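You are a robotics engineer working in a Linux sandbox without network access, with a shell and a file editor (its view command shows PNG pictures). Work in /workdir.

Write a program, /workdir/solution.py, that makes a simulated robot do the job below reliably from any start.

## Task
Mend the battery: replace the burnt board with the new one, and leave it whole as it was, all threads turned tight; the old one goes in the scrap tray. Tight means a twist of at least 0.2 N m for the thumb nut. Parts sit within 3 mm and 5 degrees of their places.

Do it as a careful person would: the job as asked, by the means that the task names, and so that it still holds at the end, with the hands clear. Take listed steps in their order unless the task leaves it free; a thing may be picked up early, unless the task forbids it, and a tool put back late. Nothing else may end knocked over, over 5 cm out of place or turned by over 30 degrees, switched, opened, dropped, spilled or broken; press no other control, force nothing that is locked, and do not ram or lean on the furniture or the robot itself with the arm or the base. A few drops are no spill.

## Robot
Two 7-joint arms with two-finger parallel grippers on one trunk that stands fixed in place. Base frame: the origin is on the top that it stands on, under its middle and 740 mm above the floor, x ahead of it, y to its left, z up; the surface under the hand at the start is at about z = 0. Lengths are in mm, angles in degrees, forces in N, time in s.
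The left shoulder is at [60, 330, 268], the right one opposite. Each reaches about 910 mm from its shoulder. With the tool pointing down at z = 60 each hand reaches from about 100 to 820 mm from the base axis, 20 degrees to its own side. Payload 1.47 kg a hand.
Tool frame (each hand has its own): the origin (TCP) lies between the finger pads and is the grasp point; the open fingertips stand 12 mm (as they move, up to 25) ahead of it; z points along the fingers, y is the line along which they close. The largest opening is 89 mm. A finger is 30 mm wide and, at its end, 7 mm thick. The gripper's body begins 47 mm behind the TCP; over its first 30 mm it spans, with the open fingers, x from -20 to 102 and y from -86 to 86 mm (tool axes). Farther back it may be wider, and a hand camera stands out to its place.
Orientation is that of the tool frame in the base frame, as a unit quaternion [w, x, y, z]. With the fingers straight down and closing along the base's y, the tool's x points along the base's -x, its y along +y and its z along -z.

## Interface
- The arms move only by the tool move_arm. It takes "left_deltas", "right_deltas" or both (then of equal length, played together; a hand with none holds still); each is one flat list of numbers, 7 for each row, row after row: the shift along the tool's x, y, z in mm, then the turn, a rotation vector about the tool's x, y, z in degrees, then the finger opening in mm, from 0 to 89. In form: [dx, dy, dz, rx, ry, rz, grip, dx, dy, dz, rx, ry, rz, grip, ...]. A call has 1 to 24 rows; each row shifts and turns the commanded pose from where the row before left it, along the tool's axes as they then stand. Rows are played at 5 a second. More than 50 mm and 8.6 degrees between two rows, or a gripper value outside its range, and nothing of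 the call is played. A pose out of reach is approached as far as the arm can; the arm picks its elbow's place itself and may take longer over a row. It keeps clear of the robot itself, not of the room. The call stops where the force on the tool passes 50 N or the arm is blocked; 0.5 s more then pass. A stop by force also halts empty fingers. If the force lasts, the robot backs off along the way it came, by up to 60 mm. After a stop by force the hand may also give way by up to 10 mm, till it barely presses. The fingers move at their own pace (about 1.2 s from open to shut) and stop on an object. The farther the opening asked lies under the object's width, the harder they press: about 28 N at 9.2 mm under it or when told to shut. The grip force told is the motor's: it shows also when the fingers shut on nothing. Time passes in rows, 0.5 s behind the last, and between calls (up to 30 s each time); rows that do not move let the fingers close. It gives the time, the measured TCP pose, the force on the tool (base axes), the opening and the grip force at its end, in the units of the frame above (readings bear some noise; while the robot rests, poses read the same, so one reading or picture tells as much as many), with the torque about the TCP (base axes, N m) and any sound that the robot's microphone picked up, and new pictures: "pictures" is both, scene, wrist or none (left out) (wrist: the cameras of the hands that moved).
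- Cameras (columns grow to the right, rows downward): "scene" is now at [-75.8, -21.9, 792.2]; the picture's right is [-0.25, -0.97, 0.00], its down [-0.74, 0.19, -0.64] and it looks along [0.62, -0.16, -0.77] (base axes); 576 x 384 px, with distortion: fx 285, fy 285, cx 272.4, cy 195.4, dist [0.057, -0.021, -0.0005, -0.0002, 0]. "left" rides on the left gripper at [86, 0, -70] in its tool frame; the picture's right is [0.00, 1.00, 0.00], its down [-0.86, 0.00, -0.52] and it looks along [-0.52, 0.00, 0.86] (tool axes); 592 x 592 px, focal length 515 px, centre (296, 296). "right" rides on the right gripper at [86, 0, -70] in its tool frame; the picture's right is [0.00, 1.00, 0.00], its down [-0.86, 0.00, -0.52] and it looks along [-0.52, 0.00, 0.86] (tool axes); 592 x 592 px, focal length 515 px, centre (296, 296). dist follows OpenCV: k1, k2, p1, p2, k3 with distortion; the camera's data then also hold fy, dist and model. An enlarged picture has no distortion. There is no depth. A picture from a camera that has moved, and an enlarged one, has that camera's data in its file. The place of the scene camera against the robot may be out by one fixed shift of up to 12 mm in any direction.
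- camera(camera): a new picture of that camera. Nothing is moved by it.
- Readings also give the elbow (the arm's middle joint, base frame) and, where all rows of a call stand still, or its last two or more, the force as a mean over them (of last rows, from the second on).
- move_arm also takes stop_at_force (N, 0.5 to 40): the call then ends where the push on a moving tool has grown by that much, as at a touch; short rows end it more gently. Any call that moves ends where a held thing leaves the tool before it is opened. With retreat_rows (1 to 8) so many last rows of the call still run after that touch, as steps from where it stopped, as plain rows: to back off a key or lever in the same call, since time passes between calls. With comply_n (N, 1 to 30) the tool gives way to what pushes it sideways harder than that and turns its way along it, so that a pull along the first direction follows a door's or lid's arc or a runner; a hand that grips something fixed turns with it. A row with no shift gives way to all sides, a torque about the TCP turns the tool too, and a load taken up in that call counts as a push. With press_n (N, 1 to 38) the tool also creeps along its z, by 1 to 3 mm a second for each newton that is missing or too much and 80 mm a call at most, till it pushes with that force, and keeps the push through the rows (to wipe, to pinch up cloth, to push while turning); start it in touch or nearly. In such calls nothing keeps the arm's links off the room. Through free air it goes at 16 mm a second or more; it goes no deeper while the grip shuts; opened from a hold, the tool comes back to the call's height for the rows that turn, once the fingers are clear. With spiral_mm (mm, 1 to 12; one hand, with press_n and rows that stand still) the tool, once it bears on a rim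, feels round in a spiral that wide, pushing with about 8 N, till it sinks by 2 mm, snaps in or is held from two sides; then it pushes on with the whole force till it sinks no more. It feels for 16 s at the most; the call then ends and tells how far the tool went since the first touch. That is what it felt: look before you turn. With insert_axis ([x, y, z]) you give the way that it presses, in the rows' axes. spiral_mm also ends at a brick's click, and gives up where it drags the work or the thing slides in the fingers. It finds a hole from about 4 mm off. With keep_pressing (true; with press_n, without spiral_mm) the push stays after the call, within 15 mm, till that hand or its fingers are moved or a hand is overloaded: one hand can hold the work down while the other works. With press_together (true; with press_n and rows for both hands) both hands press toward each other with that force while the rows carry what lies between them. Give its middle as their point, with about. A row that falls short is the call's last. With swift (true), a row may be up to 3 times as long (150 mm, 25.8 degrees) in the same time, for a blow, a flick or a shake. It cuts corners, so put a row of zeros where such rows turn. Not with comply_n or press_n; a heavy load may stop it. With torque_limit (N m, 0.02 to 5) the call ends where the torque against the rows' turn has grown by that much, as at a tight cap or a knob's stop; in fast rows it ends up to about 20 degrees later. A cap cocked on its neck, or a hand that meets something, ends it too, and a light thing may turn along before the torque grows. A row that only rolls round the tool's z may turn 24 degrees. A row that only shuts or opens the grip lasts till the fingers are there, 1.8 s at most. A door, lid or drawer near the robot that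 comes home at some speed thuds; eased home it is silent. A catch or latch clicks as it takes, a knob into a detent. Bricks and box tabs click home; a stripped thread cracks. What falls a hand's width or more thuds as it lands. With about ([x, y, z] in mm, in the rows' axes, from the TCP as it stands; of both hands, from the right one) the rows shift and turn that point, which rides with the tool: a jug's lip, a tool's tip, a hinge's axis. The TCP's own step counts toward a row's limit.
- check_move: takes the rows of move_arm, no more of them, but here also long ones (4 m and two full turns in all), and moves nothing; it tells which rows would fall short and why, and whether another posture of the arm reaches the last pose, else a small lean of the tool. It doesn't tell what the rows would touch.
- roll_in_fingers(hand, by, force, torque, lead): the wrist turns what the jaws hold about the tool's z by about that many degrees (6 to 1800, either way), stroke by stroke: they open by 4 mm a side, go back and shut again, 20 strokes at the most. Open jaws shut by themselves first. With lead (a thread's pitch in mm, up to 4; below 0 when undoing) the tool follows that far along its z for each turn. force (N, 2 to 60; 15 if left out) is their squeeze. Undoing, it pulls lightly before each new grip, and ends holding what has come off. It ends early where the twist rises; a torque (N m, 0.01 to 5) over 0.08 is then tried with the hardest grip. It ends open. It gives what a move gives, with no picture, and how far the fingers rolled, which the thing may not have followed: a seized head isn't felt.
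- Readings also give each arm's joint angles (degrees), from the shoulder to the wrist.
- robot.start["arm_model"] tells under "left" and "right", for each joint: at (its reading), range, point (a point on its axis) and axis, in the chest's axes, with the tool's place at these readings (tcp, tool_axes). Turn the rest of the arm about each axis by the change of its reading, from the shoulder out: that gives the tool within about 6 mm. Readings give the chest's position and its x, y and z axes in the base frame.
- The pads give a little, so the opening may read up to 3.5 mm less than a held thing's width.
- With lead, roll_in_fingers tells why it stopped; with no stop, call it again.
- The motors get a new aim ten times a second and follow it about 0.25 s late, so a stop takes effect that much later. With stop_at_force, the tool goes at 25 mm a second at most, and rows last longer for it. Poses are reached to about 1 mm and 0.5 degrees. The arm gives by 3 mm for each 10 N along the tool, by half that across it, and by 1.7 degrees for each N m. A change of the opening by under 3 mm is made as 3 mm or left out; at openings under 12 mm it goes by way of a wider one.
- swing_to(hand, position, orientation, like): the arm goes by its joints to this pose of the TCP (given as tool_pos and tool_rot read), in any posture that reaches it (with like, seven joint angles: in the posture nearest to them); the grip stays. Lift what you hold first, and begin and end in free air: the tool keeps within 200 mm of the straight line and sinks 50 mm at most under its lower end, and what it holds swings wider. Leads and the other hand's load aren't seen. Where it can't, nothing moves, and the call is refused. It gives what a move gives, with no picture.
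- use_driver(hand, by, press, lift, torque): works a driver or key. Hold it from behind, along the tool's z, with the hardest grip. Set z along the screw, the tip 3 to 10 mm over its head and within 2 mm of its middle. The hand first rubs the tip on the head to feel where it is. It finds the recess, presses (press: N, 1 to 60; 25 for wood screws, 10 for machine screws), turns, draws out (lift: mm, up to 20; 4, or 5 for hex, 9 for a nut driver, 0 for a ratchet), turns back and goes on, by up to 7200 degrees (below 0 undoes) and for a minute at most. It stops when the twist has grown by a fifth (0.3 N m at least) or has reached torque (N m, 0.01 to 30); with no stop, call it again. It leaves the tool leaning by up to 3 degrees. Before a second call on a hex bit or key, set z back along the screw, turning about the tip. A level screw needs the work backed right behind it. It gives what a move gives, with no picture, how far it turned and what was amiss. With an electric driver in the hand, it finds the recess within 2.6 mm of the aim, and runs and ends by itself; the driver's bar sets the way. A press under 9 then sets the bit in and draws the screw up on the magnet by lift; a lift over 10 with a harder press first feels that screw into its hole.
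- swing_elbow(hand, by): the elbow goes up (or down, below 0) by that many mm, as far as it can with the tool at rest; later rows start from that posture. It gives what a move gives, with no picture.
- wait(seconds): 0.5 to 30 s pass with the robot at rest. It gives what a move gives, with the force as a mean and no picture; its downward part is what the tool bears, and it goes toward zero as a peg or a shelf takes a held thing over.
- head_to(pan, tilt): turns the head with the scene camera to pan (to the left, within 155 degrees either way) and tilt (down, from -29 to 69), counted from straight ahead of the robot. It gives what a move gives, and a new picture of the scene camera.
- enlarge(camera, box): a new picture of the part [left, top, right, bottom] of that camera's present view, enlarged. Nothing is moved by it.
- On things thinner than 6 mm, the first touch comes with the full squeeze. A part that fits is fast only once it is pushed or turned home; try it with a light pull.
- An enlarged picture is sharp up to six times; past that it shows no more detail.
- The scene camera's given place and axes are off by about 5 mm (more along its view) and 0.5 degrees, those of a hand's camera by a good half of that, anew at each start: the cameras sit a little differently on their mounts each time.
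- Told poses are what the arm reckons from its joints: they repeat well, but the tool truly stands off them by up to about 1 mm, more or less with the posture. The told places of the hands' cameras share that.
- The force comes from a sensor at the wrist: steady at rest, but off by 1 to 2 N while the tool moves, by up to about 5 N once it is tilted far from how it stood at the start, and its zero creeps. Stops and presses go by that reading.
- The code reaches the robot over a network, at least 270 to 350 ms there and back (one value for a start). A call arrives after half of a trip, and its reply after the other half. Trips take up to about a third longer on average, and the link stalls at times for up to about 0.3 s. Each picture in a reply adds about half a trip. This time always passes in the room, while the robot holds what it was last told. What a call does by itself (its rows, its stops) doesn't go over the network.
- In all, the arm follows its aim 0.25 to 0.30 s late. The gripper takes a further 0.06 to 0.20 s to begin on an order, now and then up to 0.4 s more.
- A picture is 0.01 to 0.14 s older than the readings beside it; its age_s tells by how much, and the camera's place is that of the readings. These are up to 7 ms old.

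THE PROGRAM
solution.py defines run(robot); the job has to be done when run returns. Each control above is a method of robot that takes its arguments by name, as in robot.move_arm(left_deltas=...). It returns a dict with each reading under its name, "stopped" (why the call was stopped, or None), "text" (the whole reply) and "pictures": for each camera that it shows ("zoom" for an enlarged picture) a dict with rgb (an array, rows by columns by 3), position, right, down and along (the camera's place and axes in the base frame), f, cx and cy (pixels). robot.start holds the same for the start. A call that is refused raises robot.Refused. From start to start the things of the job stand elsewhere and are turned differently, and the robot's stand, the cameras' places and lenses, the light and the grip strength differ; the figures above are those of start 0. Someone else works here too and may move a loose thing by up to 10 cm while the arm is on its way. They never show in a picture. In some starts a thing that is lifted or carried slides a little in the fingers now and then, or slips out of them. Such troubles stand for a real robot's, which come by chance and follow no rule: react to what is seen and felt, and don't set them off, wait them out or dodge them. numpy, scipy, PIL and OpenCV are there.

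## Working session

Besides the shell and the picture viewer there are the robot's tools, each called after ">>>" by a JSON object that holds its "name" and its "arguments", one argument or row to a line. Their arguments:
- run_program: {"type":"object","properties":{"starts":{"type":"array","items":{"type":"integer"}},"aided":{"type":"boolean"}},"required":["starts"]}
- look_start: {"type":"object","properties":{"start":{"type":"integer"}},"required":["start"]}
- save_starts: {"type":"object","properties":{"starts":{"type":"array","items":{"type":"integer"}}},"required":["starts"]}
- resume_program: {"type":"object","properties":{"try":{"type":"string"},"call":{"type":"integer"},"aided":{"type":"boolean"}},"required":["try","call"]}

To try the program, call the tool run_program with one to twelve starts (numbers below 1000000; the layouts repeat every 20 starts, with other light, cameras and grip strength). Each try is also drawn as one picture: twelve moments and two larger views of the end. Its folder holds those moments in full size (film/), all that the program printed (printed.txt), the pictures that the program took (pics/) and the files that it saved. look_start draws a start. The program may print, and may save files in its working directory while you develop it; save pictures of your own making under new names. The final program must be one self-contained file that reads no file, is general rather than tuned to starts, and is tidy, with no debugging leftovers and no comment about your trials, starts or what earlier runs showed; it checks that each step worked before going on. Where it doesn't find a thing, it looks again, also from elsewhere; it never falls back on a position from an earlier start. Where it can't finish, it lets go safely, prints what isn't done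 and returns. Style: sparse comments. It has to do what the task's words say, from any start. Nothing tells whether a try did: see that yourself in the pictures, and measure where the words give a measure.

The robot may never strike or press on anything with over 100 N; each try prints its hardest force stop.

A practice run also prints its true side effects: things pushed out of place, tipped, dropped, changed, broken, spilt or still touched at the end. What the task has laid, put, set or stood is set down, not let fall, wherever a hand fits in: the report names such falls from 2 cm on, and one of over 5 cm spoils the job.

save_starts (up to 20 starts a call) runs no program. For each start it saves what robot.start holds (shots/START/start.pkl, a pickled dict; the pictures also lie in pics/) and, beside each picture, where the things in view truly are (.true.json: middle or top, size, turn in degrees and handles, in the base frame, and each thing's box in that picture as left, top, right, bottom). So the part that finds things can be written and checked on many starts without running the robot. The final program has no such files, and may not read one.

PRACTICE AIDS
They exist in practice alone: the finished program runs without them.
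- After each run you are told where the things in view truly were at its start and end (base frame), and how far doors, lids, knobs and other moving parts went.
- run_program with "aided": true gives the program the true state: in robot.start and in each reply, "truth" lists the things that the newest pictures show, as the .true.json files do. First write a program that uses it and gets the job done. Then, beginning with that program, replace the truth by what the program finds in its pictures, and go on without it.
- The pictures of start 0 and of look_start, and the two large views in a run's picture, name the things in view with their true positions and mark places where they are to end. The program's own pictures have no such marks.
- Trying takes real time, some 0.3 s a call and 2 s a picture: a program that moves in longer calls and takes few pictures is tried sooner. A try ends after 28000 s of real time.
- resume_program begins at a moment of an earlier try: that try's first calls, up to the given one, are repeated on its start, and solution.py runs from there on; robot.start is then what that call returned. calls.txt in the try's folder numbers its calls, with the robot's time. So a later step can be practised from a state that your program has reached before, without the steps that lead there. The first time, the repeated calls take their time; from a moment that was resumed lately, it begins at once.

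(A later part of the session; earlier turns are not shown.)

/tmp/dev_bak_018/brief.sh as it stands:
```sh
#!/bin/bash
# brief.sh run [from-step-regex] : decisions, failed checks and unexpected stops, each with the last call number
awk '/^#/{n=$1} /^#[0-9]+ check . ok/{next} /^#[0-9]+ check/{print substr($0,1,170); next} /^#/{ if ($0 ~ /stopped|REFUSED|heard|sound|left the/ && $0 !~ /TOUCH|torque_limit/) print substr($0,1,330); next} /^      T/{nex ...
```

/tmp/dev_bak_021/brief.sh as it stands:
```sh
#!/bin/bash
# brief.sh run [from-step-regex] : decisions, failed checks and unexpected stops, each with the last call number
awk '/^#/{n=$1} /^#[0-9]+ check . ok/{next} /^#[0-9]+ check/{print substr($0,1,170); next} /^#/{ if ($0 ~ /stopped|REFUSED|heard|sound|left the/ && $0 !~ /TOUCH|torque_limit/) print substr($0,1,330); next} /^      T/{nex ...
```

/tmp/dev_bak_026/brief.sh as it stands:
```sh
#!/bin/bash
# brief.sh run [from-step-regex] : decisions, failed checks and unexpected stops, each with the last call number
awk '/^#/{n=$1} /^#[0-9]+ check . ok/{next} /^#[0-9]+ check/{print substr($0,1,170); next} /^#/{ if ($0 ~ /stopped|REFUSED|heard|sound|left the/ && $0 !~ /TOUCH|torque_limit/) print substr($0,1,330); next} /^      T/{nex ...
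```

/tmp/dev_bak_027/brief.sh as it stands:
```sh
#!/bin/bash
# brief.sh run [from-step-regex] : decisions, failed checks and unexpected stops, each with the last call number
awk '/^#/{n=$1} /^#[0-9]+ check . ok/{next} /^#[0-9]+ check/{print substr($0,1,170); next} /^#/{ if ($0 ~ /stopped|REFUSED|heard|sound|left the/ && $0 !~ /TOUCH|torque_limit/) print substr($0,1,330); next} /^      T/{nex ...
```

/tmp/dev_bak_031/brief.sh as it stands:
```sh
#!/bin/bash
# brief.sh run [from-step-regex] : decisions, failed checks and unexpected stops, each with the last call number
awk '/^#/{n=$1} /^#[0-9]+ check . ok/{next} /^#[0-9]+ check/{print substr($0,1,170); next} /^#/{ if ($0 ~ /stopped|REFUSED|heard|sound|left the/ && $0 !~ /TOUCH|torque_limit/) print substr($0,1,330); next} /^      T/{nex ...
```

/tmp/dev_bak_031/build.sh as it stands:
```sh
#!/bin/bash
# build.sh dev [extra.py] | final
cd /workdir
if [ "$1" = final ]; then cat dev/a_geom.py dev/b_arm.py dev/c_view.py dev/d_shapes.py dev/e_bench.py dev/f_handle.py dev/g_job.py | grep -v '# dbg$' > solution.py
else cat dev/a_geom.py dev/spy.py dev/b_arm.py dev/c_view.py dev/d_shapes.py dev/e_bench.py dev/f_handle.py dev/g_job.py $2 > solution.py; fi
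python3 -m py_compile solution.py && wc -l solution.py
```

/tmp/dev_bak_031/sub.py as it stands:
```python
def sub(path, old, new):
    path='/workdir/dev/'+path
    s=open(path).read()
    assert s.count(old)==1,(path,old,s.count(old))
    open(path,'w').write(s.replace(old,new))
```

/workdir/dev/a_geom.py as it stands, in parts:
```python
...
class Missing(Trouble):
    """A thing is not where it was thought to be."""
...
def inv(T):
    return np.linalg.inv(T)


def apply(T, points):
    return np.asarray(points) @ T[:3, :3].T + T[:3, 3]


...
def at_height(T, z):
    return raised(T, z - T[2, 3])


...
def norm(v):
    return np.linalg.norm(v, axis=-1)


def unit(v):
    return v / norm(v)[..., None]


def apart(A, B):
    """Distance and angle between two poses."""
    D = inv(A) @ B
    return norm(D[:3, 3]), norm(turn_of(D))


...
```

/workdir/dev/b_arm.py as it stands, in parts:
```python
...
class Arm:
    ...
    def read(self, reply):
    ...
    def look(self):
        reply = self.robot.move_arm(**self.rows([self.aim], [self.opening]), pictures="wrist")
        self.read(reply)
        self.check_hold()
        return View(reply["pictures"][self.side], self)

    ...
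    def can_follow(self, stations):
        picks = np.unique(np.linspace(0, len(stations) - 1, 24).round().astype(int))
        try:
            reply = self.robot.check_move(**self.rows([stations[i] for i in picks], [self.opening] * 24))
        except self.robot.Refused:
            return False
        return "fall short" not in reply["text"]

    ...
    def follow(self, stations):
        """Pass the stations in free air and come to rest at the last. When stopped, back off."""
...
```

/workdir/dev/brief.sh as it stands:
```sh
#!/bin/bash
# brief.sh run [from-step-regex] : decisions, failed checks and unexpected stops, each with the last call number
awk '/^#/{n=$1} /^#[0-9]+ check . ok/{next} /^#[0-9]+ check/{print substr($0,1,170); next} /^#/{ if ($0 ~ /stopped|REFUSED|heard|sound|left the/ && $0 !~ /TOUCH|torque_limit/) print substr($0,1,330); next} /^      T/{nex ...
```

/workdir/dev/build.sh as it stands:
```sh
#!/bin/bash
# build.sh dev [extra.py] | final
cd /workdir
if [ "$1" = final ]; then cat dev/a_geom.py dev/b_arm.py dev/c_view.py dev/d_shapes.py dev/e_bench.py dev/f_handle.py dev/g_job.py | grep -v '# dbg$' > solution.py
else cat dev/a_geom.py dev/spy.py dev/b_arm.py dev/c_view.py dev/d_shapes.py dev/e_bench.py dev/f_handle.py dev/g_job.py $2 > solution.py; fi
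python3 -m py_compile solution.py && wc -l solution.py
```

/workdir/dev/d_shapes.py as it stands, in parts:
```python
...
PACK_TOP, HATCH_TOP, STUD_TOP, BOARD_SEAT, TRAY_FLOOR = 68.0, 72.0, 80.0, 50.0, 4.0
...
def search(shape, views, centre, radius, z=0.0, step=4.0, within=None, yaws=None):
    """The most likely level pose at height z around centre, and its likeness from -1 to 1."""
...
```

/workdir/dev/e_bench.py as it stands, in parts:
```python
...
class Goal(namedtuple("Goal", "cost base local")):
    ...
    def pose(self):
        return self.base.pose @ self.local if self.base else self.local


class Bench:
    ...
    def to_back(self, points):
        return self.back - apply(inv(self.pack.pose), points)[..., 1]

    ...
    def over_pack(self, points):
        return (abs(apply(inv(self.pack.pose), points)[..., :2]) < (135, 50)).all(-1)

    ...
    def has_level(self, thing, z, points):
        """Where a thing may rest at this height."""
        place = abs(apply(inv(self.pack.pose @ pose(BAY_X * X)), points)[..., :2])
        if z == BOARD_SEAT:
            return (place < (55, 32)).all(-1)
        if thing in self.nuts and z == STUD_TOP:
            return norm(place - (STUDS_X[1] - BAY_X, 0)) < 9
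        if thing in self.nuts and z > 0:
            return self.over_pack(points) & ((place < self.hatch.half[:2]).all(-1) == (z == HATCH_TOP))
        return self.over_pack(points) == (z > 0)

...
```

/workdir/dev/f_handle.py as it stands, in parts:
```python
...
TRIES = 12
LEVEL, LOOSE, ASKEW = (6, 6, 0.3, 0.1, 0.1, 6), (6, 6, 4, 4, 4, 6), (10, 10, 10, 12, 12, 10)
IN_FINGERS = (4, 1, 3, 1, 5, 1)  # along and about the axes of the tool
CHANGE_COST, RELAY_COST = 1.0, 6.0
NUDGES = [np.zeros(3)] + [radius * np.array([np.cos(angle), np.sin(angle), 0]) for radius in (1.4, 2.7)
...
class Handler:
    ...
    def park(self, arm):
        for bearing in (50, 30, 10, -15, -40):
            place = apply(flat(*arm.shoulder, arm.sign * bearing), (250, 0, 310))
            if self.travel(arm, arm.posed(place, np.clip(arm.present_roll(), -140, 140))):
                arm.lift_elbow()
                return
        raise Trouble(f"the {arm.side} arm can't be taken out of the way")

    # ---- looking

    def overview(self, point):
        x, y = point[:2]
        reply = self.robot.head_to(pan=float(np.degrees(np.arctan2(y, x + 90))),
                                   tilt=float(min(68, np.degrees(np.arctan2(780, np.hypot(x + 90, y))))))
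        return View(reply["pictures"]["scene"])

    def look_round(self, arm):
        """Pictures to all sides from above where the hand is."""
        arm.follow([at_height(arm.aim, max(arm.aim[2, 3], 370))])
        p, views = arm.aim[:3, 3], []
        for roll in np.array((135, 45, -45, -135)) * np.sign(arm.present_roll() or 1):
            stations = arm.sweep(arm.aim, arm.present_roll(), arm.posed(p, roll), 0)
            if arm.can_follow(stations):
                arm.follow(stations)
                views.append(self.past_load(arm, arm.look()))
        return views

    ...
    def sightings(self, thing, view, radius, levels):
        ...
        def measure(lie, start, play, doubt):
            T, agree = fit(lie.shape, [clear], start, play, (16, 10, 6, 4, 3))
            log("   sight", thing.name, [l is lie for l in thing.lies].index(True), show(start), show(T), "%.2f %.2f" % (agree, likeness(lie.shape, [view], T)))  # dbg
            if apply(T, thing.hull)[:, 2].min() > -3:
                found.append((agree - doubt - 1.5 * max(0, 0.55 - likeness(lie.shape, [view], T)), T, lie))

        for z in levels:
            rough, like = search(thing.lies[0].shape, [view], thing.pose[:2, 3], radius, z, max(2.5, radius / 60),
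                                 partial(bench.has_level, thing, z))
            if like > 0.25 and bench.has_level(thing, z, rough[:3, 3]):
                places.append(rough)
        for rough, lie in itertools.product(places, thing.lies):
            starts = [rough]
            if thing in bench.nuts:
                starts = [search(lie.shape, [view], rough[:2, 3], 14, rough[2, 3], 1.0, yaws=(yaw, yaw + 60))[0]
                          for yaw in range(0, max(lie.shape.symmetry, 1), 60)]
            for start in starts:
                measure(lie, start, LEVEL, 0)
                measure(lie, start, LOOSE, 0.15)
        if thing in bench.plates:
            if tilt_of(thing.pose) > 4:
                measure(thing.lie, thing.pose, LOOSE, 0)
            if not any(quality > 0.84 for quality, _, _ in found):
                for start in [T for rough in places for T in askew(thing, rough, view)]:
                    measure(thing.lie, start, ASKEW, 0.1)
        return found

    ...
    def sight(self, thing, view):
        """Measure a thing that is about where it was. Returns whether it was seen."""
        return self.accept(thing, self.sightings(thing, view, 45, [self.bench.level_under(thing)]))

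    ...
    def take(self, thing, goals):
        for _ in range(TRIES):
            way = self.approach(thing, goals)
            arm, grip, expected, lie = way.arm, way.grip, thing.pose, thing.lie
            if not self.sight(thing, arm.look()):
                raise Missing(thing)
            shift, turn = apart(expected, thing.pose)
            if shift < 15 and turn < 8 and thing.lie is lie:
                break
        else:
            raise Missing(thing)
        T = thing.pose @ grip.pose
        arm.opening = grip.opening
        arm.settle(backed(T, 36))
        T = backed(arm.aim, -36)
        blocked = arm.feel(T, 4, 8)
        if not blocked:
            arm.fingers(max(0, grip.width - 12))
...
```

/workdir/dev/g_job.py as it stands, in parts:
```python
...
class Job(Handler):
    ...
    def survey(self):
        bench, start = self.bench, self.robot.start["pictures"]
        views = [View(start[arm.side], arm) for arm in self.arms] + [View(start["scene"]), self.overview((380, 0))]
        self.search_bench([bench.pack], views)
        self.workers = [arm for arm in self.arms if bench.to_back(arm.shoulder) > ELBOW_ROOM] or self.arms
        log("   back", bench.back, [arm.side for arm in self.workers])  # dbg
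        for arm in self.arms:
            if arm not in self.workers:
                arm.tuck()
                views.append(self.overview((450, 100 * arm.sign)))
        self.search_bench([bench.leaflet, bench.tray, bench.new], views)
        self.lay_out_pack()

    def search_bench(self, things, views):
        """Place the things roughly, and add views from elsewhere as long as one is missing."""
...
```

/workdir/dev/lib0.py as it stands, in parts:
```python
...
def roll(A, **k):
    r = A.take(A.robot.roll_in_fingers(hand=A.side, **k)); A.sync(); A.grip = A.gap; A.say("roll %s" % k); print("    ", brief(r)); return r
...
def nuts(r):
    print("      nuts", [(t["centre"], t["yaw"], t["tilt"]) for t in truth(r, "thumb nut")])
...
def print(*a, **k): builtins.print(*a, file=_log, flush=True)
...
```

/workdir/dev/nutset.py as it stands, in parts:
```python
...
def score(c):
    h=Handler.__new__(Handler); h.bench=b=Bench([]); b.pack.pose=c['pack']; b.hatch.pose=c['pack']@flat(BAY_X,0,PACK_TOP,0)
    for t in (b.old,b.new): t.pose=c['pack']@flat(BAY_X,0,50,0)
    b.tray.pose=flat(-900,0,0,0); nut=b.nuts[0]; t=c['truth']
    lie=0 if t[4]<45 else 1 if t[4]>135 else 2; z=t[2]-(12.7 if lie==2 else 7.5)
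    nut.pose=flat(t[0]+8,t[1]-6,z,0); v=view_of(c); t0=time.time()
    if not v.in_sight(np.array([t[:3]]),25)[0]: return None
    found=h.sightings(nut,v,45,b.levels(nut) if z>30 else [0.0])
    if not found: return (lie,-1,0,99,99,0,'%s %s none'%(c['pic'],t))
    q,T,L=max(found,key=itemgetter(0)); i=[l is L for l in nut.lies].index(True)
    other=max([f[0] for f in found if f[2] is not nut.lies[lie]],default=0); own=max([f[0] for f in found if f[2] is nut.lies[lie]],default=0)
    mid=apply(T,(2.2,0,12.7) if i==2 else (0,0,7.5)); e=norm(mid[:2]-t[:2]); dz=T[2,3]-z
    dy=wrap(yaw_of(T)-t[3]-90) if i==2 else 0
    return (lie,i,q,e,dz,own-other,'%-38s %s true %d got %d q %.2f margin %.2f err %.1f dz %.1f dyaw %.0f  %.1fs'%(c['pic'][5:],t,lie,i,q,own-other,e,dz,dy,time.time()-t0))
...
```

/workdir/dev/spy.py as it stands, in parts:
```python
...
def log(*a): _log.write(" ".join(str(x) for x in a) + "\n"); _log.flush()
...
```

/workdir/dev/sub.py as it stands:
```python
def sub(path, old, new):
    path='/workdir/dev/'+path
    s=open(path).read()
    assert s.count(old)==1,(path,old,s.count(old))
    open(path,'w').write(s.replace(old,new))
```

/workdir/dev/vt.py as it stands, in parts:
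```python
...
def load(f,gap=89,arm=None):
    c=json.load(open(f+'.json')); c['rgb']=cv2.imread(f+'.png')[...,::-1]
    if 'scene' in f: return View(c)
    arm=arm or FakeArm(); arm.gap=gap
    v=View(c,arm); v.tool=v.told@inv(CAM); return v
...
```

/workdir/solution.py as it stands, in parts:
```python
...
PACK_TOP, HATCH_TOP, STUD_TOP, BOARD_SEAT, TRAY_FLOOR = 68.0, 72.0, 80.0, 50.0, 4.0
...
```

```bash
cd /workdir/dev; python3 - <<'EOF'
from sub import sub
f='f_handle.py'
sub(f,'''LEVEL, LOOSE, ASKEW = (6, 6, 0.3, 0.1, 0.1, 6), (6, 6, 4, 4, 4, 6), (10, 10, 10, 12, 12, 10)
''','''LEVEL, LOOSE, ASKEW = (6, 6, 0.3, 0.1, 0.1, 6), (6, 6, 4, 4, 4, 6), (10, 10, 10, 12, 12, 10)
ON_STUD = (0.5, 0.5, 4, 0.1, 0.1, 1)
''')
sub(f,'''        if thing in bench.plates:
            if tilt_of''','''        if thing in bench.nuts:
            measure(thing.lies[0], bench.pack.pose @ pose((bench.studs[thing], 0, HATCH_TOP + 2)), ON_STUD, -0.1)
        if thing in bench.plates:
            if tilt_of''')
sub('nutset.py',"nut=b.nuts[0]; t=c['truth']","t=c['truth']; nut=b.nuts[int(apply(inv(c['pack']),t[:3])[0]>30)]")
EOF
cd ..; tail -32 runs/031_start202/log.txt | grep "sight\|seen"; time python3 dev/nutset.py 026 031_start2 031_start144 031_start131
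```

```text
   sight thumb nut 0 (262.0 -4.4 72.0|0.0 0.0) (260.2 -1.5 72.1|0.0 0.0) 0.85 0.94
   sight thumb nut 0 (262.0 -4.4 72.0|0.0 0.0) (259.4 -1.5 77.4|0.0 1.4) 0.98 0.94
   sight thumb nut 1 (262.0 -4.4 72.0|0.0 0.0) (260.1 -1.5 72.1|0.2 0.0) 0.51 0.94
   sight thumb nut 1 (262.0 -4.4 72.0|0.0 0.0) (259.7 -1.1 82.7|0.1 5.5) 1.00 0.93
   sight thumb nut 2 (259.0 -7.4 72.0|123.4 0.0) (262.4 -6.7 72.0|122.1 0.0) 0.17 0.56
   sight thumb nut 2 (259.0 -7.4 72.0|123.4 0.0) (262.6 -6.4 66.9|123.3 4.2) 0.22 0.56
   seen thumb nut 0.85 (259.7 -1.1 82.7|0.1 5.5) 1
lie 0 n 100 wrong 0 odd 8 median q 0.92 margin 0.21
   026_start103/pics/375_right            [260.0, -1.0, 79.0, 152.0, 0.0] true 0 got 0 q 1.04 margin 0.19 err 1.1 dz 5.6 dyaw 0  1.6s
   026_start107/pics/495_right            [259.0, -50.0, 79.0, -159.0, 0.0] true 0 got 0 q 1.00 margin 0.24 err 0.6 dz 8.5 dyaw 0  1.5s
   026_start108/pics/374_right            [261.0, 0.0, 79.0, 121.0, 0.0] true 0 got 0 q 1.08 margin 0.23 err 1.8 dz 5.4 dyaw 0  1.6s
   031_start202/pics/415_right            [261.0, -1.0, 79.0, -62.0, 0.0] true 0 got 0 q 1.08 margin 0.18 err 1.8 dz 5.6 dyaw 0  1.6s
   031_start203/pics/522_right            [260.0, 0.0, 79.0, -52.0, 0.0] true 0 got 0 q 0.99 margin 0.08 err 0.4 dz 3.9 dyaw 0  1.6s
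   031_start206/pics/392_left             [599.0, 40.0, 79.0, -169.0, 0.0] true 0 got 0 q 1.02 margin 0.19 err 2.2 dz 4.2 dyaw 0  1.6s
   031_start207/pics/335_left             [159.0, -119.0, 8.0, 62.0, 0.0] true 0 got 0 q 0.92 margin 0.07 err 1.0 dz -0.5 dyaw 0  0.8s
   031_start208/pics/460_right            [260.0, 1.0, 79.0, -76.0, 0.0] true 0 got 0 q 1.08 margin 0.25 err 1.0 dz 5.4 dyaw 0  1.6s
lie 1 n 8 wrong 0 odd 1 median q 0.95 margin 0.15
   031_start144/pics/146_left             [287.0, 33.0, 80.0, 148.0, 180.0] true 1 got 1 q 0.94 margin 0.13 err 0.4 dz -4.4 dyaw 0  1.7s
lie 2 n 46 wrong 0 odd 0 median q 0.87 margin 0.35
real	1m20.577s
user	2m35.205s
sys	0m1.023s
```

```bash
cd /workdir/dev; python3 - <<'EOF'
from sub import sub
f='f_handle.py'
sub(f,'''            if not self.sight(thing, arm.look()):
                raise Missing(thing)
            shift, turn = apart(expected, thing.pose)
            if shift < 15 and turn < 8 and thing.lie is lie:
                break
''','''            seen = self.sight(thing, arm.look())
            shift, turn = apart(expected, thing.pose)
            if not seen or thing.lie is not lie:
                thing.failures.append(expected @ grip.pose)
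            elif shift < 15 and turn < 8:
                break
            if not seen:
                raise Missing(thing)
''')
EOF
cd ..; dev/build.sh dev
```

```text
1691 solution.py
```

>>> {"name": "run_program", "arguments": {
  "starts": [131,144,204,209,210,212,213,214,215,217,218,219],
  "aided": true
}}

```text
start 131: the program ran to its end; ended at 601 s after 292 calls; force stops 0; side effects: none; picture: runs/032_start131/film.png
truly, at the start (base frame, mm): service hatch middle [260.0, 230.0, 79.0], turned -90.0 degrees; thumb nut middle [260.0, 300.0, 79.0], turned -90.0 degrees; thumb nut middle [260.0, 160.0, 79.0], turned -90.0 degrees; scrap top [164.0, -11.0, 4.0], turned -116.0 degrees; leaflet middle [512.0, 282.0, 133.0], turned -92.0 degrees; scooter pack middle [260.0, 260.0, 44.0], turned -90.0 degrees; scrap tray middle [164.0, -11.0, 15.0], turned -116.0 degrees
truly, at the end (base frame, mm): new board middle [165.0, 461.0, 8.0], turned -36.0 degrees; service hatch middle [460.0, -40.0, 11.0], turned -180.0 degrees; thumb nut middle [320.0, 40.0, 8.0], turned -77.0 degrees; thumb nut middle [301.0, -41.0, 8.0], turned -95.0 degrees; burnt board middle [164.0, -11.0, 12.0], turned -116.0 degrees; scrap top [164.0, -11.0, 4.0], turned -116.0 degrees; scrap tray middle [164.0, -11.0, 15.0], turned -116.0 degrees; scooter pack middle [260.0, 260.0, 44.0], turned -90.0 degrees
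Stopped: the burnt board doesn't stay in the fingers or doesn't go to its place. Not done: put the burnt board in the scrap tray; fit the new board; fit the hatch; screw a thumb nut on tight; screw a thumb nut on tight; check the closed pack.

start 144: the program ran to its end; ended at 570 s after 274 calls; force stops 0; side effects: none; picture: runs/032_start144/film.png
truly, at the start (base frame, mm): new board middle [43.0, 207.0, 8.0], turned -151.0 degrees; service hatch middle [260.0, -20.0, 79.0], turned -90.0 degrees; thumb nut middle [260.0, 50.0, 79.0], turned -90.0 degrees; thumb nut middle [260.0, -90.0, 79.0], turned -90.0 degrees; scrap top [268.0, -262.0, 4.0], turned -79.0 degrees; leaflet middle [565.0, -12.0, 133.0], turned -78.0 degrees; scooter pack middle [260.0, 10.0, 44.0], turned -90.0 degrees; scrap tray middle [268.0, -262.0, 15.0], turned -79.0 degrees
truly, at the end (base frame, mm): new board middle [43.0, 207.0, 8.0], turned -151.0 degrees; service hatch middle [279.0, 261.0, 11.0], turned 0.0 degrees; thumb nut middle [400.0, -79.0, 8.0], turned 33.0 degrees; thumb nut middle [380.0, -159.0, 8.0], turned 133.0 degrees; burnt board middle [269.0, -263.0, 12.0], turned -79.0 degrees; scrap top [268.0, -262.0, 4.0], turned -79.0 degrees; scrap tray middle [268.0, -262.0, 15.0], turned -79.0 degrees; scooter pack middle [260.0, 9.0, 44.0], turned -90.0 degrees; leaflet middle [565.0, -12.0, 133.0], turned -78.0 degrees
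Stopped: the burnt board doesn't stay in the fingers or doesn't go to its place. Not done: put the burnt board in the scrap tray; fit the new board; fit the hatch; screw a thumb nut on tight; screw a thumb nut on tight; check the closed pack.

start 204: the program ran to its end; ended at 582 s after 282 calls; force stops 0; side effects: none; picture: runs/032_start204/film.png
truly, at the start (base frame, mm): new board middle [43.0, 207.0, 8.0], turned -151.0 degrees; service hatch middle [260.0, -20.0, 79.0], turned -90.0 degrees; thumb nut middle [260.0, 50.0, 79.0], turned -90.0 degrees; thumb nut middle [260.0, -90.0, 79.0], turned -90.0 degrees; scrap top [268.0, -262.0, 4.0], turned -79.0 degrees; scooter pack middle [260.0, 10.0, 44.0], turned -90.0 degrees; leaflet middle [565.0, -12.0, 133.0], turned -78.0 degrees; scrap tray middle [268.0, -262.0, 15.0], turned -79.0 degrees
truly, at the end (base frame, mm): new board middle [43.0, 207.0, 8.0], turned -151.0 degrees; service hatch middle [280.0, 259.0, 11.0], turned 0.0 degrees; thumb nut middle [399.0, -101.0, 8.0], turned 81.0 degrees; thumb nut middle [361.0, -20.0, 8.0], turned 131.0 degrees; burnt board middle [268.0, -260.0, 12.0], turned -79.0 degrees; scrap top [268.0, -262.0, 4.0], turned -79.0 degrees; scrap tray middle [268.0, -262.0, 15.0], turned -79.0 degrees; scooter pack middle [259.0, 10.0, 44.0], turned -90.0 degrees; leaflet middle [569.0, -12.0, 133.0], turned -79.0 degrees
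Stopped: the burnt board doesn't stay in the fingers or doesn't go to its place. Not done: put the burnt board in the scrap tray; fit the new board; fit the hatch; screw a thumb nut on tight; screw a thumb nut on tight; check the closed pack.

start 209: the program ran to its end; ended at 490 s after 232 calls; force stops 0; side effects: none; picture: runs/032_start209/film.png
truly, at the start (base frame, mm): new board middle [242.0, -164.0, 8.0], turned -152.0 degrees; service hatch middle [570.0, -40.0, 79.0], turned 0.0 degrees; thumb nut middle [500.0, -40.0, 79.0], turned 0.0 degrees; thumb nut middle [640.0, -40.0, 79.0], turned 0.0 degrees; scrap top [806.0, -163.0, 4.0], turned 32.0 degrees; scooter pack middle [540.0, -40.0, 44.0], turned 0.0 degrees; leaflet middle [742.0, 205.0, 133.0], turned 1.0 degrees
truly, at the end (base frame, mm): new board middle [242.0, -164.0, 8.0], turned -152.0 degrees; service hatch middle [583.0, -260.0, 11.0], turned 30.0 degrees; thumb nut middle [543.0, -159.0, 8.0], turned 153.0 degrees; thumb nut middle [462.0, -160.0, 8.0], turned 165.0 degrees; burnt board middle [806.0, -162.0, 12.0], turned 32.0 degrees; scrap top [806.0, -163.0, 4.0], turned 32.0 degrees; scrap tray middle [806.0, -163.0, 15.0], turned 32.0 degrees; scooter pack middle [539.0, -40.0, 44.0], turned 0.0 degrees; leaflet middle [742.0, 205.0, 133.0], turned 1.0 degrees
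Stopped: the burnt board doesn't stay in the fingers or doesn't go to its place. Not done: put the burnt board in the scrap tray; fit the new board; fit the hatch; screw a thumb nut on tight; screw a thumb nut on tight; check the closed pack.

start 210: the program ran to its end; ended at 448 s after 218 calls; force stops 0; side effects: none; picture: runs/032_start210/film.png
truly, at the start (base frame, mm): new board middle [271.0, -40.0, 8.0], turned -142.0 degrees; service hatch middle [570.0, -40.0, 79.0], turned 0.0 degrees; thumb nut middle [500.0, -40.0, 79.0], turned 0.0 degrees; thumb nut middle [640.0, -40.0, 79.0], turned 0.0 degrees; scrap top [872.0, -102.0, 4.0], turned -4.0 degrees; leaflet middle [563.0, 204.0, 133.0], turned 14.0 degrees; scooter pack middle [540.0, -40.0, 44.0], turned 0.0 degrees
truly, at the end (base frame, mm): new board middle [271.0, -40.0, 8.0], turned -142.0 degrees; service hatch middle [460.0, -240.0, 11.0], turned -30.0 degrees; thumb nut middle [539.0, -161.0, 8.0], turned 134.0 degrees; thumb nut middle [619.0, -161.0, 8.0], turned 163.0 degrees; burnt board middle [856.0, -111.0, 12.0], turned -4.0 degrees; scrap top [872.0, -102.0, 4.0], turned -4.0 degrees; scrap tray middle [872.0, -102.0, 15.0], turned -4.0 degrees; scooter pack middle [540.0, -39.0, 44.0], turned 0.0 degrees; leaflet middle [563.0, 204.0, 133.0], turned 14.0 degrees
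Stopped: the burnt board doesn't stay in the fingers or doesn't go to its place. Not done: put the burnt board in the scrap tray; fit the new board; fit the hatch; screw a thumb nut on tight; screw a thumb nut on tight; check the closed pack.

start 212: the program ran to its end; ended at 36 s after 22 calls; force stops 1, the hardest at 58 N; side effects: none; picture: runs/032_start212/film.png
truly, at the start (base frame, mm): new board middle [49.0, 136.0, 8.0], turned -108.0 degrees; service hatch middle [260.0, -70.0, 79.0], turned -90.0 degrees; thumb nut middle [260.0, 0.0, 79.0], turned -90.0 degrees; thumb nut middle [260.0, -140.0, 79.0], turned -90.0 degrees; scrap top [204.0, -313.0, 4.0], turned -110.0 degrees; leaflet middle [532.0, -201.0, 133.0], turned -85.0 degrees; scooter pack middle [260.0, -40.0, 44.0], turned -90.0 degrees
truly, at the end (base frame, mm): new board middle [49.0, 136.0, 8.0], turned -108.0 degrees; service hatch middle [260.0, -70.0, 79.0], turned -90.0 degrees; thumb nut middle [260.0, 0.0, 79.0], turned -90.0 degrees; thumb nut middle [260.0, -140.0, 79.0], turned -90.0 degrees; scrap top [204.0, -313.0, 4.0], turned -110.0 degrees; leaflet middle [532.0, -201.0, 133.0], turned -85.0 degrees; scooter pack middle [260.0, -40.0, 44.0], turned -90.0 degrees
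Stopped: the right arm was stopped (stopped in row 11 (right hand): the force on the tool passed its limit at 58 N (the readings are from after the stop); the commanded pose is now the measured one). Not done: find the things; measure the pack; take off a thumb nut; take off a thumb nut; take off the hatch; put the burnt board in the scrap tray; fit the new board; fit the hatch; screw a thumb nut on tight; screw a thumb nut on tight; check the closed pack.

start 213: the program ran to its end; ended at 572 s after 275 calls; force stops 0; side effects: none; picture: runs/032_start213/film.png
truly, at the start (base frame, mm): new board middle [241.0, 285.0, 8.0], turned -114.0 degrees; service hatch middle [260.0, 30.0, 79.0], turned -90.0 degrees; thumb nut middle [260.0, 100.0, 79.0], turned -90.0 degrees; thumb nut middle [260.0, -40.0, 79.0], turned -90.0 degrees; scrap top [272.0, -278.0, 4.0], turned -69.0 degrees; leaflet middle [512.0, -76.0, 133.0], turned -81.0 degrees; scooter pack middle [260.0, 60.0, 44.0], turned -90.0 degrees; scrap tray middle [272.0, -278.0, 15.0], turned -69.0 degrees
truly, at the end (base frame, mm): new board middle [241.0, 285.0, 8.0], turned -114.0 degrees; service hatch middle [480.0, 300.0, 11.0], turned -60.0 degrees; thumb nut middle [401.0, 179.0, 8.0], turned -154.0 degrees; burnt board middle [269.0, -270.0, 12.0], turned -69.0 degrees; scrap top [272.0, -278.0, 4.0], turned -69.0 degrees; scrap tray middle [272.0, -278.0, 15.0], turned -69.0 degrees; leaflet middle [512.0, -76.0, 133.0], turned -81.0 degrees; scooter pack middle [260.0, 60.0, 44.0], turned -90.0 degrees
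Stopped: the burnt board doesn't stay in the fingers or doesn't go to its place. Not done: put the burnt board in the scrap tray; fit the new board; fit the hatch; screw a thumb nut on tight; screw a thumb nut on tight; check the closed pack.

start 214: the program ran to its end; ended at 561 s after 294 calls; force stops 0; side effects: none; picture: runs/032_start214/film.png
truly, at the start (base frame, mm): new board middle [186.0, 286.0, 8.0], turned 72.0 degrees; service hatch middle [260.0, 30.0, 79.0], turned -90.0 degrees; thumb nut middle [260.0, 100.0, 79.0], turned -90.0 degrees; thumb nut middle [260.0, -40.0, 79.0], turned -90.0 degrees; scrap top [250.0, -250.0, 4.0], turned -82.0 degrees; leaflet middle [515.0, -17.0, 133.0], turned -105.0 degrees; scooter pack middle [260.0, 60.0, 44.0], turned -90.0 degrees; scrap tray middle [250.0, -250.0, 15.0], turned -82.0 degrees
truly, at the end (base frame, mm): new board middle [186.0, 286.0, 8.0], turned 72.0 degrees; service hatch middle [341.0, 380.0, 11.0], turned -30.0 degrees; thumb nut middle [380.0, 240.0, 8.0], turned -153.0 degrees; thumb nut middle [301.0, 280.0, 8.0], turned -138.0 degrees; burnt board middle [249.0, -246.0, 12.0], turned -82.0 degrees; scrap top [250.0, -250.0, 4.0], turned -82.0 degrees; scrap tray middle [250.0, -250.0, 15.0], turned -82.0 degrees; scooter pack middle [260.0, 59.0, 44.0], turned -90.0 degrees; leaflet middle [515.0, -17.0, 133.0], turned -105.0 degrees
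Stopped: the burnt board doesn't stay in the fingers or doesn't go to its place. Not done: put the burnt board in the scrap tray; fit the new board; fit the hatch; screw a thumb nut on tight; screw a thumb nut on tight; check the closed pack.

start 215: the program ran to its end; ended at 546 s after 247 calls; force stops 0; side effects: none; picture: runs/032_start215/film.png
truly, at the start (base frame, mm): new board middle [157.0, 210.0, 8.0], turned -151.0 degrees; service hatch middle [260.0, -70.0, 79.0], turned -90.0 degrees; thumb nut middle [260.0, 0.0, 79.0], turned -90.0 degrees; thumb nut middle [260.0, -140.0, 79.0], turned -90.0 degrees; scrap top [260.0, -329.0, 4.0], turned -99.0 degrees; scooter pack middle [260.0, -40.0, 44.0], turned -90.0 degrees; scrap tray middle [260.0, -329.0, 15.0], turned -99.0 degrees; leaflet middle [544.0, -130.0, 133.0], turned -84.0 degrees
truly, at the end (base frame, mm): new board middle [157.0, 210.0, 8.0], turned -151.0 degrees; service hatch middle [359.0, 241.0, 11.0], turned 0.0 degrees; thumb nut middle [379.0, 140.0, 8.0], turned -148.0 degrees; thumb nut middle [379.0, -221.0, 8.0], turned 44.0 degrees; burnt board middle [260.0, -331.0, 12.0], turned -98.0 degrees; scrap top [260.0, -329.0, 4.0], turned -99.0 degrees; scrap tray middle [260.0, -329.0, 15.0], turned -99.0 degrees; scooter pack middle [260.0, -40.0, 44.0], turned -90.0 degrees; leaflet middle [544.0, -130.0, 133.0], turned -84.0 degrees
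Stopped: the burnt board doesn't stay in the fingers or doesn't go to its place. Not done: put the burnt board in the scrap tray; fit the new board; fit the hatch; screw a thumb nut on tight; screw a thumb nut on tight; check the closed pack.

start 217: the program ran to its end; ended at 778 s after 517 calls; force stops 0; side effects: none; picture: runs/032_start217/film.png
truly, at the start (base frame, mm): new board middle [204.0, 217.0, 8.0], turned 25.0 degrees; service hatch middle [260.0, -170.0, 79.0], turned -90.0 degrees; thumb nut middle [260.0, -100.0, 79.0], turned -90.0 degrees; thumb nut middle [260.0, -240.0, 79.0], turned -90.0 degrees; leaflet middle [453.0, -125.0, 133.0], turned -96.0 degrees; scooter pack middle [260.0, -140.0, 44.0], turned -90.0 degrees
truly, at the end (base frame, mm): new board middle [204.0, 217.0, 8.0], turned 25.0 degrees; service hatch middle [260.0, 140.0, 11.0], turned 30.0 degrees; thumb nut middle [160.0, -121.0, 8.0], turned 73.0 degrees; thumb nut middle [140.0, 60.0, 8.0], turned 8.0 degrees; burnt board middle [170.0, -479.0, 12.0], turned 76.0 degrees; scrap top [170.0, -478.0, 4.0], turned -104.0 degrees; scrap tray middle [170.0, -478.0, 15.0], turned -104.0 degrees; scooter pack middle [260.0, -139.0, 44.0], turned -90.0 degrees
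Stopped: the burnt board doesn't stay in the fingers or doesn't go to its place. Not done: put the burnt board in the scrap tray; fit the new board; fit the hatch; screw a thumb nut on tight; screw a thumb nut on tight; check the closed pack.

start 218: the program ran to its end; ended at 589 s after 289 calls; force stops 0; side effects: none; picture: runs/032_start218/film.png
truly, at the start (base frame, mm): service hatch middle [260.0, 130.0, 79.0], turned -90.0 degrees; thumb nut middle [260.0, 200.0, 79.0], turned -90.0 degrees; thumb nut middle [260.0, 60.0, 79.0], turned -90.0 degrees; scrap top [152.0, -72.0, 4.0], turned -86.0 degrees; leaflet middle [506.0, 106.0, 133.0], turned -91.0 degrees; scooter pack middle [260.0, 160.0, 44.0], turned -90.0 degrees; scrap tray middle [152.0, -72.0, 15.0], turned -86.0 degrees
truly, at the end (base frame, mm): new board middle [224.0, 428.0, 8.0], turned -143.0 degrees; service hatch middle [340.0, -199.0, 11.0], turned -180.0 degrees; thumb nut middle [160.0, 121.0, 8.0], turned -75.0 degrees; thumb nut middle [280.0, -80.0, 8.0], turned 120.0 degrees; burnt board middle [152.0, -70.0, 12.0], turned -86.0 degrees; scrap top [152.0, -72.0, 4.0], turned -86.0 degrees; scrap tray middle [152.0, -72.0, 15.0], turned -86.0 degrees; scooter pack middle [259.0, 160.0, 44.0], turned -90.0 degrees; leaflet middle [506.0, 106.0, 133.0], turned -91.0 degrees
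Stopped: the burnt board doesn't stay in the fingers or doesn't go to its place. Not done: put the burnt board in the scrap tray; fit the new board; fit the hatch; screw a thumb nut on tight; screw a thumb nut on tight; check the closed pack.

start 219: the program ran to its end; ended at 512 s after 263 calls; force stops 0; side effects: none; picture: runs/032_start219/film.png
truly, at the start (base frame, mm): new board middle [246.0, 323.0, 8.0], turned -79.0 degrees; service hatch middle [260.0, 30.0, 79.0], turned -90.0 degrees; thumb nut middle [260.0, 100.0, 79.0], turned -90.0 degrees; thumb nut middle [260.0, -40.0, 79.0], turned -90.0 degrees; scrap top [262.0, -259.0, 4.0], turned -123.0 degrees; leaflet middle [527.0, 44.0, 133.0], turned -94.0 degrees; scooter pack middle [260.0, 60.0, 44.0], turned -90.0 degrees; scrap tray middle [262.0, -259.0, 15.0], turned -123.0 degrees
truly, at the end (base frame, mm): new board middle [246.0, 323.0, 8.0], turned -79.0 degrees; service hatch middle [421.0, -318.0, 11.0], turned 60.0 degrees; thumb nut middle [159.0, 122.0, 8.0], turned -62.0 degrees; burnt board middle [267.0, -254.0, 12.0], turned -123.0 degrees; scrap top [262.0, -259.0, 4.0], turned -123.0 degrees; scrap tray middle [262.0, -259.0, 15.0], turned -123.0 degrees; scooter pack middle [260.0, 59.0, 44.0], turned -90.0 degrees; leaflet middle [527.0, 44.0, 133.0], turned -94.0 degrees
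Stopped: the burnt board doesn't stay in the fingers or doesn't go to its place. Not done: put the burnt board in the scrap tray; fit the new board; fit the hatch; screw a thumb nut on tight; screw a thumb nut on tight; check the closed pack.
```

```bash
cd /workdir; dev/brief.sh 032_start204/ "put burnt" | head -8; echo; cut -c1-250 runs/032_start212/log.txt | head -48
```

```text
#190 put burnt board [0. 0. 0.] height 0.22
#194 seen burnt board 0.00 False 1
#194 MISSING burnt board
#198 seen burnt board 0.85 (267.4 -261.2 7.0|-79.0 1.2) 0
#198 way burnt board left 0.0 grip 0/0 (266.9 -260.1 4.3|-78.9 0.0) rolls 9 8 stretch 547 550 z 102
#201 seen burnt board 0.00 False 1
#201 MISSING burnt board
#205 seen burnt board 0.88 (267.0 -260.3 1.0|-79.3 0.1) 0

== find the things
#1 head_ R {'pan': 0.0, 'tilt': 58.9283419391537} t1 n0 g p[665.3,-330.2,216.7] yaw-179.9 tilt0.1 q[25,31,-34,81,17,72,169] F[0.1,-0.1,0.0] Mz0.00 gap88.7/0 
   spot pack 0.92 (251.3 -23.0 0.0|-91.3 0.0)
   back 457.7979952934175 ['left', 'right']
   spot leaflet 0.90 (524.0 -192.0 0.0|-84.0 0.0)
   spot scrap tray 0.37 (196.0 -304.0 0.0|76.4 0.0)
   spot new board 0.89 (38.7 143.0 0.0|-111.7 0.0)
#2 move_ L  t6 n2 g89.0 p[462.9,22.2,369.7] yaw180.0 tilt0.1 q[26,6,11,85,-1,87,-141] F[-0.1,0.1,0.0] Mz0.00 gap88.7/0 
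#3 check L ok
#4 move_ L  t8 n2 g89.0 p[462.9,22.3,369.6] yaw-172.3 tilt0.1 q[26,6,11,86,-1,87,-134] F[0.1,0.1,0.0] Mz0.00 gap88.7/0 
#5 move_ L {'pictures': 'wrist'} t8 n1 g89.0 p[462.9,22.3,369.6] yaw-172.4 tilt0.1 q[26,6,11,86,-1,87,-134] F[0.1,0.1,0.2] Mz0.00 gap88.7/0 
#6 check L ok
#7 move_ L  t12 n13 g89.0 p[462.7,22.0,369.6] yaw-82.3 tilt0.0 q[29,6,8,85,0,87,-44] F[0.2,0.0,-0.3] Mz0.00 gap88.7/0 
#8 move_ L {'pictures': 'wrist'} t14 n1 g89.0 p[462.7,22.0,369.6] yaw-82.5 tilt0.0 q[29,6,8,85,0,87,-44] F[0.1,0.1,-0.3] Mz0.00 gap88.7/0 
#9 check L ok
#10 move_ L  t17 n13 g89.0 p[462.6,21.9,369.9] yaw7.5 tilt0.2 q[32,6,5,85,0,87,45] F[0.1,-0.1,-0.1] Mz-0.01 gap88.7/0 
#11 move_ L {'pictures': 'wrist'} t18 n1 g89.0 p[462.7,21.9,369.9] yaw7.5 tilt0.1 q[32,6,5,85,0,87,45] F[-0.1,0.1,0.0] Mz-0.01 gap88.7/0 
#12 check L ok
#13 move_ L  t22 n13 g89.0 p[462.9,22.6,370.4] yaw97.5 tilt0.3 q[35,6,1,86,0,87,135] F[0.0,0.2,0.0] Mz0.00 gap88.7/0 
#14 move_ L {'pictures': 'wrist'} t23 n1 g89.0 p[462.9,22.6,370.3] yaw97.4 tilt0.3 q[35,6,2,86,0,87,135] F[0.0,0.3,0.2] Mz0.00 gap88.7/0 
#15 head_ R {'pan': 17.700427788667195, 'tilt': 57.686339714287506} t25 n0 g p[665.3,-330.1,216.6] yaw-179.9 tilt0.0 q[25,31,-34,81,17,72,169] F[0.0,0.0,0.0] Mz0.00 gap88.7/0 
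   spot scrap tray 0.39 (196.0 -304.0 0.0|76.4 0.0)
#16 move_ R  t28 n5 g89.0 p[665.2,-330.3,370.5] yaw-179.9 tilt0.2 q[16,35,-33,47,19,100,171] F[0.1,-0.1,0.0] Mz-0.01 gap88.7/0 
#17 check R ok
#18 move_ R  t30 n7 g89.0 p[665.4,-330.2,370.4] yaw-135.0 tilt0.2 q[13,34,-26,47,15,100,128] F[-0.3,-0.4,0.0] Mz0.00 gap88.7/0 
#19 move_ R {'pictures': 'wrist'} t31 n1 g89.0 p[665.4,-330.3,370.2] yaw-135.1 tilt0.1 q[13,34,-26,47,15,100,128] F[-0.3,-0.3,0.1] Mz0.00 gap88.7/0 
#20 check R ok
#21 move_ R  t35 n13 g89.0 p[660.5,-331.9,369.1] yaw-68.7 tilt2.6 q[9,27,-16,58,8,92,64] F[0.3,0.4,0.1] Mz0.01 gap88.7/0 stopped in row 11 (right hand): the force on the tool passed its limit at 58 N (the readings are from after the stop); the comman
#22 move_ R  t36 n2 g89.0 p[665.5,-331.0,369.3] yaw-82.1 tilt0.5 q[8,34,-18,46,10,100,77] F[-0.2,0.0,0.3] Mz0.00 gap88.7/0 
Traceback (most recent call last):
  File "solution.py", line 1684, in run
    step()
    ~~~~^^
  File "solution.py", line 1410, in survey
    self.search_bench([bench.leaflet, bench.tray, bench.new], views)
    ~~~~~~~~~~~~~~~~~^^^^^^^^^^^^^^^^^^^^^^^^^^^^^^^^^^^^^^^^^^^^^^^
  File "solution.py", line 1417, in search_bench
    views += self.look_round(arm) + [self.overview((380, 150 * arm.sign))]
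             ~~~~~~~~~~~~~~~^^^^^
  File "solution.py", line 1017, in look_round
    arm.follow(stations)
    ~~~~~~~~~~^^^^^^^^^^
  File "solution.py", line 318, in follow
    raise Bump(f"the {self.side} arm was stopped ({stopped})")
<run_path>.Bump: the right arm was stopped (stopped in row 11 (right hand): the force on the tool passed its limit at 58 N (the readings are from after the stop); the commanded pose is now the measured one)
```

View /workdir/runs/032_start212/film.png

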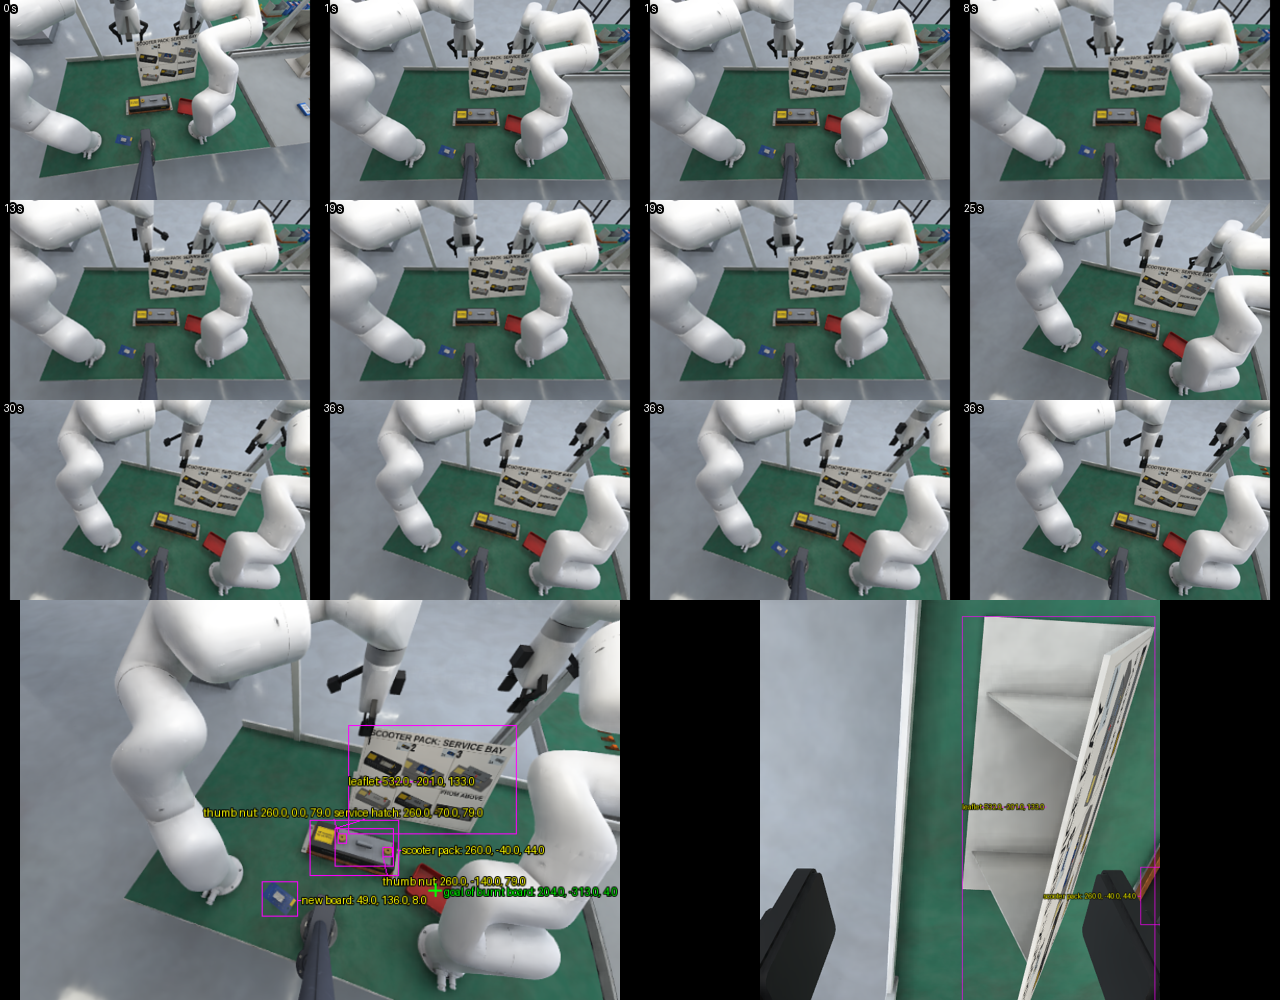

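```bash
cd /workdir; python3 - <<'EOF'
import pickle,glob,re,numpy as np
for i in range(20):
    s=pickle.load(open(f'shots/{i}/start.pkl','rb'))
    backs=[re.search(r'back ([\d.]+)',open(f).read()) for f in glob.glob('runs/0[23]*/log.txt') if int(f.split('start')[1].split('/')[0])%20==i]
    b=[round(float(m[1])) for m in backs if m]
    print(i,np.round(s['left_tool_pos']),np.round(s['right_tool_pos']),b)
EOF
grep -h "^#1 head" runs/*start{12,112,152,212}/log.txt | cut -c60-140; grep -n "limit at" runs/021_start112/log.txt | cut -c1-200; grep -l "limit at" runs/*/log.txt
```

```text
0 [384.  76. 375.] [ 341. -193.  338.] [466, 453, 466, 466]
1 [381.  93. 331.] [ 382. -261.  338.] [473, 475, 476, 475]
2 [318.  41. 376.] [ 440. -341.  273.] [471, 469, 469]
3 [381.  89. 342.] [ 462. -312.  270.] [455, 467]
4 [450. 106. 280.] [ 424. -186.  270.] [469, 476, 469, 469, 478]
5 [453.  89. 270.] [ 352. -170.  368.] [460, 460, 460]
6 [460. 297. 291.] [ 370. -129.  329.] [455, 445, 447, 443, 454, 453, 453]
7 [389. -43. 284.] [ 445. -494.  352.] [488, 470, 471, 470, 475, 484, 470]
8 [379. 100. 304.] [ 333. -206.  369.] [479, 468, 468]
9 [378. 101. 339.] [ 390. -248.  342.] [450, 450, 448]
10 [360. 155. 322.] [ 427. -178.  284.] [471, 458, 458, 451]
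11 [407. 518. 312.] [384.  72. 345.] [512, 512, 512, 461, 473, 468, 458]
12 [386.  66. 302.] [ 256. -680.  301.] [478, 458, 478, 458]
13 [360. 154. 370.] [ 372. -125.  352.] [471, 473, 473]
14 [349. 177. 342.] [ 370. -128.  347.] [466, 468]
15 [387.  59. 326.] [ 389. -250.  312.] [478, 466, 478]
16 [373. 119. 360.] [ 323. -221.  372.] [452, 452, 452]
17 [462. -18. 286.] [ 422. -482.  278.] [474, 487, 465]
18 [347. 381. 334.] [463.   8. 309.] [463, 471, 486, 486]
19 [384. 258. 287.] [383. -84. 318.] [466, 471, 471]
[665.3,-330.0,216.0] yaw180.0 tilt0.0 q[-31,33,43,81,-23,73,-166] F[0.0,0.0,0.0] 
[665.3,-330.0,216.0] yaw180.0 tilt0.0 q[-31,33,43,81,-23,73,-166] F[0.1,0.0,0.0] 
[549.8,-330.4,294.3] yaw179.9 tilt0.1 q[102,-29,-85,102,-29,81,-157] F[0.0,0.2,-0
[665.3,-330.2,216.7] yaw-179.9 tilt0.1 q[25,31,-34,81,17,72,169] F[0.1,-0.1,0.0] 
160:#108 move_ R  t297 n24 g13.0 p[259.0,-139.5,108.2] yaw164.0 tilt0.6 q[82,-36,-43,163,-32,49,-96] F[-0.2,0.6,0.1] Mz-0.01 gap25.2/28 stopped in row 24 (right hand): the force on the tool passed its
runs/008_start3/log.txt
runs/010_start3/log.txt
runs/020_start10/log.txt
runs/021_start102/log.txt
runs/021_start112/log.txt
runs/021_start115/log.txt
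runs/032_start212/log.txt
```

```bash
cd /workdir/dev; python3 - <<'EOF'
from sub import sub
f='e_bench.py'
sub(f,'''        if thing in self.nuts and z > 0:
''','''        if thing in self.nuts and z >= PACK_TOP:
''')
sub(f,'return self.over_pack(points) == (z > 0)','return self.over_pack(points) == (z >= PACK_TOP)')
f='f_handle.py'
sub(f,'''    # ---- looking
''','''    def stand_clear(self, arm):
        """Lift the hand over all things and draw it in, unturned, to where it has room to roll."""
        top, out = at_height(arm.aim, max(arm.aim[2, 3], 370)), (arm.aim[:3, 3] - arm.shoulder) * (X + Y)
        stations = [top, pose(-unit(out) * max(0, norm(out) - 430)) @ top]
        if arm.can_follow(stations):
            arm.follow(stations)
        else:
            self.park(arm)

    # ---- looking
''')
sub(f,'''        """Pictures to all sides from above where the hand is."""
        arm.follow([at_height(arm.aim, max(arm.aim[2, 3], 370))])
''','''        """Pictures to all sides from high up."""
        self.stand_clear(arm)
''')
f='g_job.py'
sub(f,'''                views.append(self.overview((450, 100 * arm.sign)))
''','''                views.append(self.overview((450, 100 * arm.sign)))
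            elif bench.to_back(arm.tool[:3, 3]) < 150:
                self.stand_clear(arm)
                views.append(self.overview((380, 100 * arm.sign)))
''')
EOF
cd ..; dev/build.sh dev
```

```text
1703 solution.py
```

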